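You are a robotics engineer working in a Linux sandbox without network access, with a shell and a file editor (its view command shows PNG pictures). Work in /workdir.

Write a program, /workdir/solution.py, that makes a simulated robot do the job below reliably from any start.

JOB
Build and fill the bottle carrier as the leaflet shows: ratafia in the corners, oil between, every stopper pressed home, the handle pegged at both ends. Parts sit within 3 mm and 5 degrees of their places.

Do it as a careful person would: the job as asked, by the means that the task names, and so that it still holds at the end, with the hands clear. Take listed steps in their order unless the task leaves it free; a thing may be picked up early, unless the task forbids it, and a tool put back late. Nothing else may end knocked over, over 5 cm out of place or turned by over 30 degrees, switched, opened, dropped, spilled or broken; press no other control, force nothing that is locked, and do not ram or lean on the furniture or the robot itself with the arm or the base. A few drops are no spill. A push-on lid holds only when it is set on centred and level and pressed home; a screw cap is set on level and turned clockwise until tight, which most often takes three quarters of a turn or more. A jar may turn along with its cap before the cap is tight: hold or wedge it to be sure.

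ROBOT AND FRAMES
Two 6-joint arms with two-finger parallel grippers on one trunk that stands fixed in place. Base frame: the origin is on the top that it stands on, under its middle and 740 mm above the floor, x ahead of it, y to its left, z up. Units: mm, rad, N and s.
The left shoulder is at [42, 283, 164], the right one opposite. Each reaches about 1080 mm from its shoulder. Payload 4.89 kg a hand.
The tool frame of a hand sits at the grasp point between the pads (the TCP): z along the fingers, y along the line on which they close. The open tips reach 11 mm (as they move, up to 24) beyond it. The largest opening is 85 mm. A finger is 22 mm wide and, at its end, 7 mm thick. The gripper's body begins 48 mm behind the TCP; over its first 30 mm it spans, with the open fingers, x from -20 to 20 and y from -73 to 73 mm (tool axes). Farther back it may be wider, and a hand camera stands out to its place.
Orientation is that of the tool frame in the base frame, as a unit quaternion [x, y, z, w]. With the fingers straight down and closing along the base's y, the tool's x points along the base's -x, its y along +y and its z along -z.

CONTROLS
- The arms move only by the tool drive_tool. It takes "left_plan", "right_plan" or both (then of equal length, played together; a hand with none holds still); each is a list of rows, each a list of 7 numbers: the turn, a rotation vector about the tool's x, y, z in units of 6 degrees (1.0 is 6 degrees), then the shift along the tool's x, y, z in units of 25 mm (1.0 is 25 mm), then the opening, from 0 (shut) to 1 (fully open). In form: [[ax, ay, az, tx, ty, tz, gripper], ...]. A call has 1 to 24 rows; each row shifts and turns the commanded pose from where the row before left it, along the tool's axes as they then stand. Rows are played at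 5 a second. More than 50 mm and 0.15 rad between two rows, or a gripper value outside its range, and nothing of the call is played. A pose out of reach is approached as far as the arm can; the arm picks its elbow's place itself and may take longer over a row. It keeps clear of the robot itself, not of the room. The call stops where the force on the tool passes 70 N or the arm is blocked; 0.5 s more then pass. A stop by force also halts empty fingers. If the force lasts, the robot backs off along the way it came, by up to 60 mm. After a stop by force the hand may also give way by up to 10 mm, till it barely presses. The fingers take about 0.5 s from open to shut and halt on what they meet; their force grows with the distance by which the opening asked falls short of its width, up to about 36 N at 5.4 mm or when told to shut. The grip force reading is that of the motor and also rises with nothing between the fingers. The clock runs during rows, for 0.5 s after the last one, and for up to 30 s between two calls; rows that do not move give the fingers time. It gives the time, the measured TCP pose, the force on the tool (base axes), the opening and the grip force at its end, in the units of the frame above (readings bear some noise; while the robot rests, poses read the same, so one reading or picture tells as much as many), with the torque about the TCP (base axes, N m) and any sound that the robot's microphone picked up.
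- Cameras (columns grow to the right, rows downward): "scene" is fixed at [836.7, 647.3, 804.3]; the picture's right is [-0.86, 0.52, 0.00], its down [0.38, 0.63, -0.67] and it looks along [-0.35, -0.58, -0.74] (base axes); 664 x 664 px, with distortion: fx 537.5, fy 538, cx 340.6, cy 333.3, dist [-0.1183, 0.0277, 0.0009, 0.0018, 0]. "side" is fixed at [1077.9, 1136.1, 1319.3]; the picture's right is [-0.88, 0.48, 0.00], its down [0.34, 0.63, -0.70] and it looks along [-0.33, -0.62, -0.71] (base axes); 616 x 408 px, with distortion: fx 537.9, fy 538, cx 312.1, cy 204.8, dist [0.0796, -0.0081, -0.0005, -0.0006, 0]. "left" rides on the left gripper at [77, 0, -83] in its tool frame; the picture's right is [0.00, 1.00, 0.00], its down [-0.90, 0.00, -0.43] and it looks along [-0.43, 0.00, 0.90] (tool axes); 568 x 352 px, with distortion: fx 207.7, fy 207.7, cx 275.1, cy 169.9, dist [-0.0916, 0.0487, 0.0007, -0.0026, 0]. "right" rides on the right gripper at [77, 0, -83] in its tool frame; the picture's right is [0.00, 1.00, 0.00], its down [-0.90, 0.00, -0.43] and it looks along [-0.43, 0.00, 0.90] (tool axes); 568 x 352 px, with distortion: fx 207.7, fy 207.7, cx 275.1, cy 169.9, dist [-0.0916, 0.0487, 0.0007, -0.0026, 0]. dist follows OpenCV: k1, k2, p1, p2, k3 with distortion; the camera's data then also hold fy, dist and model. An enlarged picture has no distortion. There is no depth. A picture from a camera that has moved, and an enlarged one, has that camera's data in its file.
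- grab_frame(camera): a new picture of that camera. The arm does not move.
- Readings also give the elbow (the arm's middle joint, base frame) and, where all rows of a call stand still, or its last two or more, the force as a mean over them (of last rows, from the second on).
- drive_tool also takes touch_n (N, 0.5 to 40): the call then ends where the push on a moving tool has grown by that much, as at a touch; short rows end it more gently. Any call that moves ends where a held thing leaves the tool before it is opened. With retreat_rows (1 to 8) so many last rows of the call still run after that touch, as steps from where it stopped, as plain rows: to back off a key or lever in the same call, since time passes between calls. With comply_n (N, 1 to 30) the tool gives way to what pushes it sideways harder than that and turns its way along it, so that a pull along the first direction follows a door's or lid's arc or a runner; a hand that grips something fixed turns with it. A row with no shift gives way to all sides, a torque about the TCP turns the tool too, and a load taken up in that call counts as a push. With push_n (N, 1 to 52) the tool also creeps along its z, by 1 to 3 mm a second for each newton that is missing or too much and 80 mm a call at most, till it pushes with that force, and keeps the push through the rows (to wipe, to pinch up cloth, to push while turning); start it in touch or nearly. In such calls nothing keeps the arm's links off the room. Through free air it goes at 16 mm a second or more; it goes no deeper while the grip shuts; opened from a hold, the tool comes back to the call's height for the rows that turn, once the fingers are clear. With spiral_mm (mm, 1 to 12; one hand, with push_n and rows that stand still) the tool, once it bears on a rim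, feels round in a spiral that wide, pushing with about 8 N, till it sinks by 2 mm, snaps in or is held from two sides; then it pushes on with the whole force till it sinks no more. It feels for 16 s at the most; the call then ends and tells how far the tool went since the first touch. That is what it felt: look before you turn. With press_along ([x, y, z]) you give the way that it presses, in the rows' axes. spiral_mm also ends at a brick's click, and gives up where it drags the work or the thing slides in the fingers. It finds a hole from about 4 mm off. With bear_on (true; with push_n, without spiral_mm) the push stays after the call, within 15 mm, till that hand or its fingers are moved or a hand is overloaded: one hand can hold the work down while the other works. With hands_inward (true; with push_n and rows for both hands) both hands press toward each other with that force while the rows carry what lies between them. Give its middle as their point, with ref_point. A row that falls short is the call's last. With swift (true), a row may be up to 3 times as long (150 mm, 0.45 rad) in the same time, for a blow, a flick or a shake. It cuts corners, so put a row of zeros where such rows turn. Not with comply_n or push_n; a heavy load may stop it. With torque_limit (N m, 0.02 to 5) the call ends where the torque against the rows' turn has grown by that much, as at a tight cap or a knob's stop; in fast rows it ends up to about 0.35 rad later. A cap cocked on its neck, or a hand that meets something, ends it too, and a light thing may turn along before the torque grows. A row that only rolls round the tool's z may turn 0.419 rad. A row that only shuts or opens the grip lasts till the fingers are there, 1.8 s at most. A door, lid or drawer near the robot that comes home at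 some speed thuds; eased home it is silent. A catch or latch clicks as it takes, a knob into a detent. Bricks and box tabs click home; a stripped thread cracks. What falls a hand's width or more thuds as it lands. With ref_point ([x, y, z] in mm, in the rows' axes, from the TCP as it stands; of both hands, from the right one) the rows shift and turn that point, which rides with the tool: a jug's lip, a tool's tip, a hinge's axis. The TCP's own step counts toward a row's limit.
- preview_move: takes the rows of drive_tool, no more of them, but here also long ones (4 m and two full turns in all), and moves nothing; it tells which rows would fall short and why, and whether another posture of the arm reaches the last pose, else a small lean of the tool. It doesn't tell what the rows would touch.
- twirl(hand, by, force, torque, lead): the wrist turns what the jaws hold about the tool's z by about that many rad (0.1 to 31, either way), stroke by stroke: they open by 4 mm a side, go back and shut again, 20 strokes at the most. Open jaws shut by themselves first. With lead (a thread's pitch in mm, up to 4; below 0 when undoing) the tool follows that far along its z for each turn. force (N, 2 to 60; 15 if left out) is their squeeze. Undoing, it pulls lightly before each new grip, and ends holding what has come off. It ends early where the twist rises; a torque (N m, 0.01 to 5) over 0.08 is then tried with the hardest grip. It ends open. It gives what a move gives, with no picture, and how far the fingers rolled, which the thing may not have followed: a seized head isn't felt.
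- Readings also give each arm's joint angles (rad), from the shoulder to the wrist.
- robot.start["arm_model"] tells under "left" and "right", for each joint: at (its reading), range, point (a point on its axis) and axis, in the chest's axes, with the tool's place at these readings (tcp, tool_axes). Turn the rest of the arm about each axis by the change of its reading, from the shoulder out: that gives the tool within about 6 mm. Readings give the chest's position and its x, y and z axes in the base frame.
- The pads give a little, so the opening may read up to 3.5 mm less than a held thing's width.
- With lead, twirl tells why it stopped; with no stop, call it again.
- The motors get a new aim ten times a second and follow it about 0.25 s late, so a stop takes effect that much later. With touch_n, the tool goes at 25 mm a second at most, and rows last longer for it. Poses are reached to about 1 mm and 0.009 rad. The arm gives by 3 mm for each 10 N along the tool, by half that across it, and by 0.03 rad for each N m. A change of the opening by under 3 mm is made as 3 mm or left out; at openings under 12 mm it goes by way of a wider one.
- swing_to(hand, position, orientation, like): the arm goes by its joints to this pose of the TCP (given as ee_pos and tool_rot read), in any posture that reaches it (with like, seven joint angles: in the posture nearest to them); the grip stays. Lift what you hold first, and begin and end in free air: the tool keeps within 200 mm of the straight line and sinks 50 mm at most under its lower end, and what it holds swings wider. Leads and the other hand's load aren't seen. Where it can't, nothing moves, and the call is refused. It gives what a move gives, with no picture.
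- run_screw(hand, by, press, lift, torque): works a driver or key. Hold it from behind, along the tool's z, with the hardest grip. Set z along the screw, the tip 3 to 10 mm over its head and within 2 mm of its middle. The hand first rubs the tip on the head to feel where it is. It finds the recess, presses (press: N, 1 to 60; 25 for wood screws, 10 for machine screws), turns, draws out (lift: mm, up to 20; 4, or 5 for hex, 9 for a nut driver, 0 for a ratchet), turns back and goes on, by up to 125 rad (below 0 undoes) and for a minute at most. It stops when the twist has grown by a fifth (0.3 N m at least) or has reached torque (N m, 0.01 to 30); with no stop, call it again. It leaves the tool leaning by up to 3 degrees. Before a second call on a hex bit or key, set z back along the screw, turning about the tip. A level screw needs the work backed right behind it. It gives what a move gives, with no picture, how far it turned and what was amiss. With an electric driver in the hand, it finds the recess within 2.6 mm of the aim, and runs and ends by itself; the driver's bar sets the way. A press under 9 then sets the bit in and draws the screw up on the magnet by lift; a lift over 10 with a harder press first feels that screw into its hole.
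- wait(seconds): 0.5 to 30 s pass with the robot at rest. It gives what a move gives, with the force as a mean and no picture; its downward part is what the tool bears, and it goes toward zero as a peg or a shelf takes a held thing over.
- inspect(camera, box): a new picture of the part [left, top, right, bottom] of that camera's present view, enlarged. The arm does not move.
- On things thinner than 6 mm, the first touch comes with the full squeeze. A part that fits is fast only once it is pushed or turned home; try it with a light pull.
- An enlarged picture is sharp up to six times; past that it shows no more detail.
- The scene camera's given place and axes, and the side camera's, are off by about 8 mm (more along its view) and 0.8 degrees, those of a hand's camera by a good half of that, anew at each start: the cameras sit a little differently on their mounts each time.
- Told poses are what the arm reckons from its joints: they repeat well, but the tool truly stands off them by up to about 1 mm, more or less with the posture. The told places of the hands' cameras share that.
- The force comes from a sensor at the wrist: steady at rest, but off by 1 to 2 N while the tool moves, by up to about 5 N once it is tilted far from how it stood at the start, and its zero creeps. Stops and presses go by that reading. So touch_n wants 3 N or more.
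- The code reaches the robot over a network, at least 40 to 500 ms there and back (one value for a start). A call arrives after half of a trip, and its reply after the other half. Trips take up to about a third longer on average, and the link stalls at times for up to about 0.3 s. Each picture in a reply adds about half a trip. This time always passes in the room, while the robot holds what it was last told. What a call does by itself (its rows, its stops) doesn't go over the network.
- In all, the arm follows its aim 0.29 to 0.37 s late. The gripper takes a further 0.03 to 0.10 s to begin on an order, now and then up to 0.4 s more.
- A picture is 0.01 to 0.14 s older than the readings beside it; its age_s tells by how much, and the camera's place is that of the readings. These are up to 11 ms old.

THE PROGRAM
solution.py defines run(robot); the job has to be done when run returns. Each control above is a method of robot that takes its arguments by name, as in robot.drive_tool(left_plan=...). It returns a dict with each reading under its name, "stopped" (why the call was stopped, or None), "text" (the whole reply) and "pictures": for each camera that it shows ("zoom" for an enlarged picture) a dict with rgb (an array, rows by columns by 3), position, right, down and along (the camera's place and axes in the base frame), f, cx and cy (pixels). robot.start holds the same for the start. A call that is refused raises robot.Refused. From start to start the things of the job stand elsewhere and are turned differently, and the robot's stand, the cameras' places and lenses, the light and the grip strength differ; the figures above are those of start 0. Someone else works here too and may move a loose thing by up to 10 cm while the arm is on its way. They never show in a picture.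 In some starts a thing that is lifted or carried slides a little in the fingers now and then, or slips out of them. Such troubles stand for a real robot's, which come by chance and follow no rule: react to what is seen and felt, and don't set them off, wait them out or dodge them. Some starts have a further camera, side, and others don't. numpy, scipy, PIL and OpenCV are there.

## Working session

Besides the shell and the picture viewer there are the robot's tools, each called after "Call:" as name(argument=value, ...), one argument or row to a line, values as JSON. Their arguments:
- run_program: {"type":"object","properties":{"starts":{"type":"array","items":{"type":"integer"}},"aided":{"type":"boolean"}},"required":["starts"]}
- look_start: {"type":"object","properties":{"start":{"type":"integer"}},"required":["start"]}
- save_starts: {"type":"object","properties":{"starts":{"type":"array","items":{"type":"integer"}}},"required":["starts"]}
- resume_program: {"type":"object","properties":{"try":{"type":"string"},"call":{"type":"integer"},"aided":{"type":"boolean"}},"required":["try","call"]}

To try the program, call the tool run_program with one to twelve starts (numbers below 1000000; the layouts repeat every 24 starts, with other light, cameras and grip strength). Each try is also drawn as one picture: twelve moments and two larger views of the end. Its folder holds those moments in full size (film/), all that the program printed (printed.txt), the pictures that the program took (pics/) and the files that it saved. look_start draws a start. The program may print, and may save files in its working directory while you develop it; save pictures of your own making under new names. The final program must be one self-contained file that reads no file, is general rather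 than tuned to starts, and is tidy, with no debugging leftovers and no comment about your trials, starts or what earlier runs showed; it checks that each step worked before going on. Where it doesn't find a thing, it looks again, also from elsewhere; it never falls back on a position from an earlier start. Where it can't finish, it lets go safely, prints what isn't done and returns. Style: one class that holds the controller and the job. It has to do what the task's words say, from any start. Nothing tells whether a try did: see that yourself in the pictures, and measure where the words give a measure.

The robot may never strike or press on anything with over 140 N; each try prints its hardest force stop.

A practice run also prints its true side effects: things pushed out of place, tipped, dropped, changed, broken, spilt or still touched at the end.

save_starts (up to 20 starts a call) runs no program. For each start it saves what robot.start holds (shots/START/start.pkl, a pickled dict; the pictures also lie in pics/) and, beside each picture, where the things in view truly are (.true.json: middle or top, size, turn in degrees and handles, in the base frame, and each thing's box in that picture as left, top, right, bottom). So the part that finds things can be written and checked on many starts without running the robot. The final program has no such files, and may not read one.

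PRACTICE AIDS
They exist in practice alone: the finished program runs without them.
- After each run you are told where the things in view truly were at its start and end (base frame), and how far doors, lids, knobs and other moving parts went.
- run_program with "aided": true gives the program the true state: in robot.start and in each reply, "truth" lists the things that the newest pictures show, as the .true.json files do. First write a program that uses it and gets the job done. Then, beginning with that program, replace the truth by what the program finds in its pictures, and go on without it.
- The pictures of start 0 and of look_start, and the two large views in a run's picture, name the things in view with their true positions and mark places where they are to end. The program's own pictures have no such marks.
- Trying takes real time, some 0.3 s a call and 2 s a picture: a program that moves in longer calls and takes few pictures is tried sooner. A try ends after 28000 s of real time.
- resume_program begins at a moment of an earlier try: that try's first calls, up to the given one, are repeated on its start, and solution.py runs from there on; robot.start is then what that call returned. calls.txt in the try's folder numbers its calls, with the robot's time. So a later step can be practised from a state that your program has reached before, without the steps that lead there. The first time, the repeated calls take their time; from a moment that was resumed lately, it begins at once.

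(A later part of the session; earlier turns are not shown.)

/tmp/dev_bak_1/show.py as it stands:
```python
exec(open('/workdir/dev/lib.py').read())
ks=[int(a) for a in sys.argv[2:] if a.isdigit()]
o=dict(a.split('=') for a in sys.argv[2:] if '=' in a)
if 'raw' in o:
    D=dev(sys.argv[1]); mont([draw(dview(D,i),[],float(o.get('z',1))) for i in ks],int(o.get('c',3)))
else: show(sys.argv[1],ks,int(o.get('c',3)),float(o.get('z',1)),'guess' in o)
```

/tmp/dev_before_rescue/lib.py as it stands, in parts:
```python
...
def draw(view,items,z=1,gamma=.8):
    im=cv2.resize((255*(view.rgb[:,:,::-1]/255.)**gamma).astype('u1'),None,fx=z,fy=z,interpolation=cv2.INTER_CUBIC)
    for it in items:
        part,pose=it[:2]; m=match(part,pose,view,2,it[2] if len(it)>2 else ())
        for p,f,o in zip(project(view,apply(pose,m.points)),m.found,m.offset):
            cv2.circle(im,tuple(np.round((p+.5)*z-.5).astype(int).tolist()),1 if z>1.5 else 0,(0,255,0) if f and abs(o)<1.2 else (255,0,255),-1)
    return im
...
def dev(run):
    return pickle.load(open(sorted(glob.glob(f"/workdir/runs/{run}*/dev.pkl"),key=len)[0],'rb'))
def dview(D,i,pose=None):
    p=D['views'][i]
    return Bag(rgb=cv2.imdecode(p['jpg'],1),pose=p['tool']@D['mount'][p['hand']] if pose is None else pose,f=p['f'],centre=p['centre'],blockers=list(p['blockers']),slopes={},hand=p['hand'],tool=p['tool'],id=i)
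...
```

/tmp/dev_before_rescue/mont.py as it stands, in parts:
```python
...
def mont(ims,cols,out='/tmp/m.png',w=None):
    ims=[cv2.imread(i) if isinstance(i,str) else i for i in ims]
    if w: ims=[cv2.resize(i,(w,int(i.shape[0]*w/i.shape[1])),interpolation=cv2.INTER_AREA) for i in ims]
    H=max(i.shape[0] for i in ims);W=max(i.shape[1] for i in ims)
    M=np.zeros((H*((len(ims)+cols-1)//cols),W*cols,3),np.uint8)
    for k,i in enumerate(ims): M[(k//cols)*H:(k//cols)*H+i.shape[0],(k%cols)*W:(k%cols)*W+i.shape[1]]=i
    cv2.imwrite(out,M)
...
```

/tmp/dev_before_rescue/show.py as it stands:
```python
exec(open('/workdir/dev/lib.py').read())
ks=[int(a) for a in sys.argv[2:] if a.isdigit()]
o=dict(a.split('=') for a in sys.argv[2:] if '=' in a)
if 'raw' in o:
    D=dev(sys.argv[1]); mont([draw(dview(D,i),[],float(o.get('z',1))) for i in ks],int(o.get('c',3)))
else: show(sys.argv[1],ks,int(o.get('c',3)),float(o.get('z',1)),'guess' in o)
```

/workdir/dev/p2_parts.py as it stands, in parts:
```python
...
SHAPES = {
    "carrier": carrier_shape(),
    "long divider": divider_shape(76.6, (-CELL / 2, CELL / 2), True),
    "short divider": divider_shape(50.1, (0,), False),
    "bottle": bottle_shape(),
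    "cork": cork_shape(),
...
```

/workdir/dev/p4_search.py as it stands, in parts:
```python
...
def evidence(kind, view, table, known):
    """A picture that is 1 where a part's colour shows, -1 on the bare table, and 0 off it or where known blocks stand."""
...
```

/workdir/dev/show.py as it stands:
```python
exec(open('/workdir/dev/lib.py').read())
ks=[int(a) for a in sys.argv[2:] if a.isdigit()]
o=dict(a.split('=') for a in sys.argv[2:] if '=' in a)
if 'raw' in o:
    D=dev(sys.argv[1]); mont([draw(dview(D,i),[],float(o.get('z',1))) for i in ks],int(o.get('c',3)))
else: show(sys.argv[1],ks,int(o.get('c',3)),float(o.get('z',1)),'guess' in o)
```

Call:
resume_program(
  try="038_start4",
  call=206,
)

```text
start 4: the program ran to its end; ended at 3032 s after 843 calls; force stops 0; side effects: none; picture: runs/041_start4/film.png
truly, at the start (base frame, mm): wooden bottle carrier middle [435.0, -54.0, 29.0], turned 67.0 degrees; long divider middle [309.0, -321.0, 37.0], turned 116.0 degrees; short divider middle [390.0, -282.0, 37.0], turned 116.0 degrees; short divider middle [350.0, -302.0, 37.0], turned 116.0 degrees; small ratafia bottle middle [568.0, -223.0, 63.0], turned 97.0 degrees; small oil bottle middle [603.0, -295.0, 63.0], turned 52.0 degrees; small ratafia bottle middle [556.0, -406.0, 63.0], turned 77.0 degrees; small ratafia bottle middle [503.0, 125.0, 63.0], turned 126.0 degrees; small oil bottle middle [533.0, 245.0, 63.0], turned 113.0 degrees; small ratafia bottle middle [598.0, 119.0, 63.0], turned 35.0 degrees; carrier handle middle [420.0, 365.0, 100.0], turned 177.0 degrees; handle peg middle [589.0, -133.0, 9.0], turned 46.0 degrees; handle peg middle [580.0, 28.0, 9.0], turned 73.0 degrees; cork stopper middle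 [426.0, 149.0, 21.0], turned 87.0 degrees; cork stopper middle [428.0, 197.0, 21.0], turned 87.0 degrees; cork stopper middle [430.0, 245.0, 21.0], turned 87.0 degrees
truly, at the end (base frame, mm): wooden bottle carrier middle [435.0, -54.0, 29.0], turned 67.0 degrees; long divider middle [418.0, -213.0, 77.0], turned 22.0 degrees; short divider middle [397.0, -292.0, 37.0], turned 110.0 degrees; short divider middle [353.0, -301.0, 37.0], turned 111.0 degrees; small ratafia bottle middle [525.0, -168.0, 63.0], turned 103.0 degrees; small oil bottle middle [603.0, -295.0, 63.0], turned 52.0 degrees; small ratafia bottle middle [556.0, -406.0, 63.0], turned 77.0 degrees; small ratafia bottle middle [503.0, 125.0, 63.0], turned 126.0 degrees; small oil bottle middle [532.0, 246.0, 63.0], turned 110.0 degrees; small ratafia bottle middle [598.0, 119.0, 63.0], turned 35.0 degrees; carrier handle middle [419.0, 365.0, 100.0], turned 177.0 degrees; handle peg middle [576.0, -122.0, 9.0], turned 43.0 degrees; handle peg middle [593.0, 16.0, 9.0], turned 77.0 degrees; cork stopper middle [430.0, 80.0, 15.0], turned 86.0 degrees; cork stopper middle [428.0, 197.0, 21.0], turned 84.0 degrees; cork stopper middle [430.0, 245.0, 21.0], turned 76.0 degrees
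Trouble: the carrier is not where it should be
Trouble: the carrier is not where it should be
Trouble: no long divider was found within reach
Trouble: no long divider was found within reach
Not done: long divider not in place; short divider not in place; short divider not in place; bottle not in place; bottle not in place; bottle not in place; bottle not in place; bottle not in place; bottle not in place; cork not in place; cork not in place; cork not in place; cork not in place; cork not in place; cork not in place; handle not in place; peg not in place; peg not in place
```

```bash
cd /workdir; grep -v "w 85.0" runs/041_start4/log.txt | cut -c1-200 | head -120
```

```text
 535.1 #206 CHECK
 669.0 #258 STOCK False leafle(303.5 4.2 0.0|-4.0 t0.0) carrie(436.3 -51.8 0.0|66.8 t0.0) cork(380.6 199.9 6.0|0.0 t0.0) cork(378.4 152.2 6.0|0.0 t0.0) bottle(558.3 -404.6 0.0|0.0 t0.0) bottle(503.7 1
 714.5 #271 TRACE fit0 handle [24, 25, 26, 27, 28, 29] cloud 2456 [420.2 366.4 95.7] -> (325.8 372.4 120.6|-6.3 t79.2) zz -0.19 sh 0.37 merit 0.16 n 541 low -3.8
 756.8 #284 TRACE fit1 handle [30, 31, 32, 33, 34, 35] cloud 499 [349.9 -218.7 41.1] -> (268.4 -149.8 181.1|-37.3 t5.1) zz -1.00 sh 0.20 merit 0.02 n 134 low -1.6
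 793.2 #296 TRACE fit2 handle [36, 37, 38, 39, 40] cloud 112 [430.6 80.8 24.3] -> (433.0 51.3 194.2|-87.8 t8.5) zz -0.99 sh 0.13 merit 0.00 n 89 low 7.2
 832.0 #309 TRACE fit3 handle [41, 42, 43, 44, 45, 46] cloud 63 [409.9 -313.5 45.4] -> (372.2 -161.9 173.8|86.5 t7.3) zz -0.99 sh 0.27 merit 0.02 n 45 low -3.1
 871.5 #322 TRACE fit4 long divider [47, 48, 49, 50, 51, 52] cloud 1220 [371.0 -256.8 35.6] -> (369.8 -237.7 52.7|-66.2 t38.1) zz -0.79 sh 0.79 merit 0.36 n 1588 low 10.2
 911.3 #335 TRACE fit5 short divider [53, 54, 55, 56, 57, 58] cloud 503 [389.9 -282.8 32.6] -> (342.8 -297.2 19.2|114.6 t11.2) zz 0.98 sh 0.62 merit 0.12 n 885 low 11.5
 951.0 #348 TRACE fit6 short divider [59, 60, 61, 62, 63, 64] cloud 163 [348.5 -296.6 55.6] -> (350.5 -299.7 13.1|-64.3 t0.1) zz 1.00 sh 0.87 merit 0.15 n 1218 low 13.1
 991.8 #360 TRACE fit7 short divider [65, 66, 67, 68, 69] cloud 119 [325.6 378.1 63.0] -> (367.9 390.5 120.0|177.1 t10.8) zz -0.98 sh 0.32 merit 0.02 n 295 low 70.1
1025.8 #372 TRACE fit8 short divider [70, 71, 72, 73, 74] cloud 112 [430.6 80.8 24.3] -> (414.5 47.1 55.6|-104.9 t19.7) zz -0.94 sh 0.22 merit 0.01 n 179 low 4.6
1067.1 #387 TRACE fit9 short divider [75, 76, 77, 78, 79, 80] cloud 55 [508.3 366.4 67.0] -> (472.4 375.6 66.6|-58.9 t85.6) zz -0.08 sh 0.10 merit 0.00 n 51 low 12.8
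1110.2 #402 TRACE fit10 cork [81, 82, 83, 84, 85, 86] cloud 203 [429.0 197.8 31.0] -> (428.8 197.5 5.2|26.8 t0.8) zz 1.00 sh 0.90 merit 0.44 n 547 low 5.1
1150.9 #417 TRACE fit11 cork [87, 88, 89, 90, 91, 92] cloud 176 [430.2 245.8 25.8] -> (382.2 247.5 7.6|175.6 t1.4) zz 1.00 sh 0.80 merit 0.41 n 541 low 7.4
1184.7 #429 TRACE fit12 cork [93, 94, 95, 96, 97] cloud 108 [430.6 80.8 23.3] -> (430.2 80.0 0.0|-8.5 t0.0) zz 1.00 sh 0.78 merit 0.38 n 404 low -0.0
1220.6 #440 TRACE fit13 cork [98, 99, 100, 101, 102] cloud 59 [323.3 381.2 49.7] -> (331.0 367.3 99.5|99.7 t53.7) zz -0.59 sh 0.33 merit 0.04 n 101 low 72.9
1258.7 #453 TRACE fit14 cork [103, 104, 105, 106, 107, 108] cloud 51 [410.1 -315.7 41.2] -> (412.2 -316.8 57.8|108.8 t17.3) zz -0.95 sh 0.36 merit 0.01 n 113 low 27.8
1298.5 #468 TRACE fit15 cork [109, 110, 111, 112, 113, 114] cloud 20 [508.8 371.8 51.2] -> (507.3 340.6 100.4|86.0 t24.3) zz -0.91 sh 0.27 merit 0.00 n 85 low 70.0
1298.5 #468 CHECK
1298.5 #468 CHECK
1298.5 #468 CHECK
1298.5 #468 PICK right long divider (369.8 -237.7 52.7|-66.2 t38.1) heading -67 tilt 55 cpu 149
1317.1 #469   drive right {} w 22 -> 22.0 (410.0 -257.3 510.1|180.0 t0.2) F [0.5 -0.6 -1.1]  
1324.4 #472   fit16 other [115] sh 1.00 n 29 d [-0.4 -0.2 0.0] [-0.0 -0.0 -0.7] (355.2 -244.6 32.7|-0.7 t0.0)
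1327.3 #473   settle  [-0.08 0.28 -0.57] [-0.13 0.01 0.20]
1329.8 #474   drive right {'touch_n': 6} w None -> 22.0 (356.1 -208.8 51.4|81.9 t55.3) F [1.1 0.5 1.0]  
1329.8 #474   settle  [-0.13 0.28 -0.30] [-0.20 -0.06 0.20]
1331.6 #475   drive right {} w 0 -> 4.8 (356.0 -208.9 51.3|81.6 t55.2) F [1.3 0.4 1.4]  
1334.0 #476 CHECK
1334.0 #476 SETDOWN right (429.8 -237.7 76.6|-66.2 t90.0)
1347.8 #479   settle  [0.49 -0.44 0.11] [0.00 0.12 -0.12]
1351.5 #480   drive right {'touch_n': 4} w None -> 4.8 (429.3 -236.9 44.0|-66.1 t45.0) F [1.5 -1.5 2.9] stopped in row 14 (right hand): TO 
1353.3 #481   drive right {} w 22 -> 22.0 (429.3 -236.9 43.9|-66.1 t45.0) F [1.2 -1.4 1.8]  
1358.3 #484   fit17 other [116] sh 0.83 n 192 d [-0.5 0.5 0.0] [-0.0 0.0 0.6] (419.0 -214.0 76.6|0.6 t0.0)
1358.3 #484 PICK right long divider (429.5 -237.2 76.6|-65.6 t90.0) heading 114 tilt 50 cpu 156
1370.4 #486   fit18 other [117] sh 0.69 n 79 d [0.2 1.1 0.0] [0.0 0.0 -0.9] (419.1 -212.9 76.6|-0.9 t0.0)
1373.4 #487   settle  [-0.41 -0.18 -0.38] [-0.08 -0.09 0.11]
1375.8 #488   drive right {'touch_n': 6} w None -> 22.0 (409.1 -189.3 92.9|-66.2 t50.1) F [1.4 0.0 -2.6]  
1379.4 #490   settle [0.8 0.3 0.2] [-0.53 -0.32 -0.06] [0.32 -0.12 -0.16]
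1381.1 #491   drive right {} w 0 -> 4.8 (408.6 -189.5 92.6|-66.9 t50.1) F [1.8 -0.3 -2.4]  
1383.5 #492 CHECK
1403.0 #496   watch True (572.0 -14.0 281.8|15.2 t30.2)
1403.0 #497   fit19 carrier [118] sh 0.52 n 228 d [-0.9 -0.5 0.0] [0.0 0.0 -0.0] (436.4 -52.9 0.0|66.8 t0.0)
1403.0 #499   fit20 carrier [120] sh 0.84 n 360 d [-1.0 0.6 -0.7] [0.1 -0.1 -0.0] (435.4 -53.5 -0.7|66.8 t0.1)
1403.0 #499   fit21 long divider [119, 120] sh 0.77 n 296 d [-1.1 -0.1 -0.2] [0.0 -0.5 -0.1] (436.2 -51.2 80.3|-113.1 t0.4)
1403.0 #499   fit22 long divider [119, 120] sh 0.76 n 293 d [-1.2 -0.1 -0.2] [0.0 -0.5 -0.1] (436.2 -51.2 80.4|-113.1 t0.4)
1407.0 #501   fit23 carrier [121] sh 0.49 n 232 d [0.0 -0.1 0.0] [0.0 0.0 0.0] (436.5 -52.9 0.0|66.8 t0.0)
1407.0 #501 PRINT Trouble: the carrier is not where it should be
1407.0 #501 CHECK
1489.7 #530 STOCK False leafle(303.8 5.8 0.0|-4.0 t0.0) carrie(436.0 -53.3 0.0|66.8 t0.0) cork(380.6 199.9 6.0|0.0 t0.0) cork(378.4 152.2 6.0|0.0 t0.0) cork(428.8 197.5 5.2|26.8 t0.8) cork(382.2 247.5
1534.2 #543 TRACE fit24 handle [134, 135, 136, 137, 138, 139] cloud 3034 [422.5 364.6 87.4] -> (511.8 363.9 93.3|-77.3 t90.0) zz 0.00 sh 0.37 merit 0.17 n 580 low 0.0
1578.1 #555 TRACE fit25 short divider [140, 141, 142, 143, 144] cloud 124 [325.7 377.5 62.3] -> (374.8 355.0 135.0|-6.2 t22.0) zz 0.93 sh 0.30 merit 0.02 n 288 low 128.2
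1616.9 #570 TRACE fit26 short divider [145, 146, 147, 148, 149, 150] cloud 35 [508.6 366.9 73.7] -> (499.8 339.8 95.6|9.1 t76.4) zz 0.23 sh 0.24 merit 0.00 n 197 low 47.2
1655.8 #585 TRACE fit27 cork [151, 152, 153, 154, 155, 156] cloud 191 [430.0 245.7 28.8] -> (430.6 245.1 4.7|-47.2 t1.8) zz 1.00 sh 0.71 merit 0.35 n 435 low 4.5
1655.8 #585 CHECK
1655.8 #585 CHECK
1655.8 #585 CHECK
1674.8 #588   watch True (573.4 -15.2 282.0|14.9 t30.0)
1674.8 #589   fit28 carrier [157] sh 0.50 n 221 d [0.6 -0.2 0.0] [0.0 0.0 0.1] (436.4 -52.8 0.0|66.9 t0.0)
1674.8 #589 PRINT Trouble: the carrier is not where it should be
1674.8 #589 CHECK
1678.8 #590 SETDOWN right (429.2 -236.3 76.6|-66.5 t90.0)
1687.6 #592   settle  [-0.09 -0.54 0.33] [-0.05 -0.12 0.06]
1691.4 #593   drive right {'touch_n': 4} w None -> 4.8 (408.8 -188.8 93.0|-66.7 t49.8) F [1.7 -0.3 -1.7] stopped in row 15 (right hand): TO 
1693.2 #594   drive right {} w 22 -> 22.0 (408.1 -189.2 92.9|-66.7 t49.8) F [1.8 -0.3 -2.6]  
1698.2 #597   fit29 other [158] sh 0.86 n 85 d [-0.8 1.3 0.0] [0.0 -0.0 -0.8] (418.3 -211.3 76.6|-0.8 t0.0)
1698.2 #597 CHECK
1848.8 #653 STOCK False leafle(303.7 4.4 0.0|-4.0 t0.0) carrie(436.3 -51.7 0.0|66.9 t0.0) cork(380.6 199.9 6.0|0.0 t0.0) cork(378.4 152.2 6.0|0.0 t0.0) cork(428.8 197.5 5.2|26.8 t0.8) cork(382.2 247.5
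1899.7 #666 TRACE fit30 handle [183, 184, 185, 186, 187, 188] cloud 2438 [420.4 366.4 96.3] -> (502.8 371.7 83.7|-58.6 t86.1) zz 0.07 sh 0.49 merit 0.16 n 802 low -10.0
1940.3 #680 TRACE fit31 handle [189, 190, 191, 192, 193, 194] cloud 305 [419.8 -210.6 91.7] -> (380.2 -169.7 212.0|101.2 t11.4) zz -0.98 sh 0.21 merit 0.00 n 240 low 27.3
1980.8 #693 TRACE fit32 handle [195, 196, 197, 198, 199, 200] cloud 163 [409.3 -317.6 47.1] -> (416.4 -163.9 208.6|92.6 t47.1) zz -0.68 sh 0.52 merit 0.00 n 12 low 20.7
2020.1 #706 TRACE fit33 handle [201, 202, 203, 204, 205, 206] cloud 59 [365.6 -328.6 54.8] -> (369.6 -311.7 178.1|175.6 t4.4) zz -1.00 sh 0.06 merit -0.01 n 43 low -2.5
2061.3 #719 TRACE fit34 long divider [207, 208, 209, 210, 211, 212] cloud 570 [395.8 -292.6 37.1] -> (407.5 -311.6 12.7|110.5 t3.8) zz 1.00 sh 0.48 merit 0.07 n 1068 low 12.5
2103.5 #732 TRACE fit35 long divider [213, 214, 215, 216, 217, 218] cloud 411 [349.8 -297.9 43.5] -> (409.3 -315.5 13.7|-69.4 t3.9) zz 1.00 sh 0.59 merit 0.07 n 1130 low 13.2
2143.5 #746 TRACE fit36 long divider [219, 220, 221, 222, 223, 224] cloud 154 [420.1 -211.6 58.5] -> (334.5 -290.6 45.4|-134.7 t76.6) zz -0.23 sh 0.37 merit 0.07 n 274 low -5.7
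2182.4 #758 TRACE fit37 long divider [225, 226, 227, 228, 229] cloud 114 [326.1 377.2 63.8] -> (404.1 363.3 205.8|177.6 t2.6) zz -1.00 sh 0.41 merit 0.03 n 188 low 152.5
2220.4 #771 TRACE fit38 short divider [230, 231, 232, 233, 234, 235] cloud 570 [395.8 -292.6 37.1] -> (399.4 -289.8 12.7|110.5 t3.9) zz 1.00 sh 0.83 merit 0.20 n 1186 low 12.2
2259.3 #784 TRACE fit39 short divider [236, 237, 238, 239, 240, 241] cloud 411 [349.8 -297.9 43.5] -> (399.7 -290.1 13.2|110.5 t3.8) zz 1.00 sh 0.83 merit 0.17 n 1122 low 12.9
2297.2 #798 TRACE fit40 short divider [242, 243, 244, 245, 246, 247] cloud 154 [420.1 -211.6 58.5] -> (376.0 -299.3 60.3|-146.0 t62.2) zz -0.47 sh 0.37 merit 0.09 n 260 low 15.3
2334.7 #810 TRACE fit41 short divider [248, 249, 250, 251, 252] cloud 114 [326.1 377.2 63.8] -> (366.8 390.3 121.0|-3.1 t14.2) zz -0.97 sh 0.35 merit 0.02 n 340 low 71.8
2372.6 #825 TRACE fit42 short divider [253, 254, 255, 256, 257, 258] cloud 58 [508.2 365.9 66.9] -> (489.8 345.1 108.2|153.8 t66.7) zz -0.39 sh 0.17 merit 0.00 n 187 low 42.4
2372.6 #825 CHECK
2372.6 #825 CHECK
2372.6 #825 CHECK
2372.6 #825 PRINT Trouble: no long divider was found within reach
2372.6 #825 CHECK
2372.6 #825 CHECK
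2511.9 #877 STOCK False leafle(303.6 4.3 0.0|-4.0 t0.0) carrie(436.2 -51.8 0.0|66.8 t0.0) cork(380.6 199.9 6.0|0.0 t0.0) cork(378.4 152.2 6.0|0.0 t0.0) cork(428.8 197.5 5.2|26.8 t0.8) cork(382.2 247.5
2555.8 #890 TRACE fit43 handle [283, 284, 285, 286, 287, 288] cloud 2431 [420.3 366.3 96.0] -> (312.2 373.5 119.8|-7.6 t78.2) zz -0.21 sh 0.36 merit 0.15 n 531 low -7.6
2594.6 #904 TRACE fit44 handle [289, 290, 291, 292, 293, 294] cloud 305 [419.7 -210.3 91.6] -> (339.5 -181.0 219.2|98.4 t24.5) zz -0.91 sh 0.25 merit -0.02 n 272 low 40.5
2633.7 #917 TRACE fit45 handle [295, 296, 297, 298, 299, 300] cloud 161 [409.5 -316.8 48.1] -> (391.0 -284.2 197.8|48.0 t8.8) zz -0.99 sh 0.24 merit -0.00 n 203 low 13.3
2671.2 #930 TRACE fit46 handle [301, 302, 303, 304, 305, 306] cloud 70 [365.1 -328.1 54.5] -> (382.1 -284.6 180.1|49.9 t4.8) zz -1.00 sh 0.12 merit -0.01 n 58 low -1.6
2710.4 #943 TRACE fit47 long divider [307, 308, 309, 310, 311, 312] cloud 529 [396.5 -293.2 37.6] -> (387.5 -266.5 12.5|-69.3 t0.6) zz 1.00 sh 0.48 merit 0.07 n 1071 low 12.0
2751.1 #956 TRACE fit48 long divider [313, 314, 315, 316, 317, 318] cloud 390 [350.5 -297.5 45.0] -> (407.0 -309.1 13.8|110.5 t4.0) zz 1.00 sh 0.56 merit 0.06 n 1093 low 13.4
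2790.1 #970 TRACE fit49 long divider [319, 320, 321, 322, 323, 324] cloud 149 [419.9 -210.5 58.2] -> (324.8 -283.9 24.4|-144.5 t80.6) zz -0.16 sh 0.33 merit 0.06 n 252 low -5.7
2831.1 #982 TRACE fit50 long divider [325, 326, 327, 328, 329] cloud 119 [326.0 376.9 63.3] -> (323.5 402.4 119.0|-24.0 t88.2) zz -0.03 sh 0.27 merit 0.01 n 264 low 40.8
2870.5 #995 TRACE fit51 short divider [330, 331, 332, 333, 334, 335] cloud 529 [396.5 -293.2 37.6] -> (399.5 -290.2 12.3|-69.4 t3.9) zz 1.00 sh 0.87 merit 0.22 n 1231 low 12.1
2910.8 #1008 TRACE fit52 short divider [336, 337, 338, 339, 340, 341] cloud 390 [350.5 -297.5 45.0] -> (354.6 -299.6 13.2|-69.2 t0.2) zz 1.00 sh 0.86 merit 0.17 n 1165 low 13.1
2950.8 #1022 TRACE fit53 short divider [342, 343, 344, 345, 346, 347] cloud 149 [419.9 -210.5 58.2] -> (337.8 -257.6 37.7|-159.8 t78.2) zz -0.20 sh 0.53 merit 0.09 n 378 low 11.8
2990.5 #1034 TRACE fit54 short divider [348, 349, 350, 351, 352] cloud 119 [326.0 376.9 63.3] -> (374.0 365.5 200.4|-2.0 t5.9) zz -0.99 sh 0.43 merit 0.04 n 208 low 148.8
3032.1 #1049 TRACE fit55 short divider [353, 354, 355, 356, 357, 358] cloud 54 [508.4 365.6 67.9] -> (497.3 336.3 65.9|0.5 t76.5) zz 0.23 sh 0.21 merit 0.00 n 179 low 17.6
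3032.1 #1049 CHECK
3032.1 #1049 CHECK
3032.1 #1049 CHECK
3032.1 #1049 PRINT Trouble: no long divider was found within reach
3032.1 #1049 CHECK
3032.1 #1049 CHECK
3032.1 #1049 PRINT Not done: long divider not in place; short divider not in place; short divider not in place; bottle not in place; bottle not in place; bottle not in place; bottle not in place; bott
```

```bash
cd /workdir && python3 dev/show.py 041_start4 19 23 28 20 c=2 z=2; cp /tmp/m.png /tmp/m2.png; cat > /tmp/t6.py <<'E'
exec(open('/workdir/dev/lib.py').read())
D=dev('041_start4'); ims=[]
for k,n in ((0,3),(5,3),(4,2),(12,1)):
    f=D['fits'][k]
    for i,pose in f['views'][::2][:n]:
        v=dview(D,i,pose); ims.append(draw(v,[(SHAPES[f['kind']],f['pose'],f['blockers'])],1))
        e=evidence(f['kind'],v,D['table'],f['blockers']); ims.append(cv2.cvtColor(((e+1)*127).astype('u1'),cv2.COLOR_GRAY2BGR))
mont(ims,4)
E
python3 /tmp/t6.py
```

```text
(no output)
```

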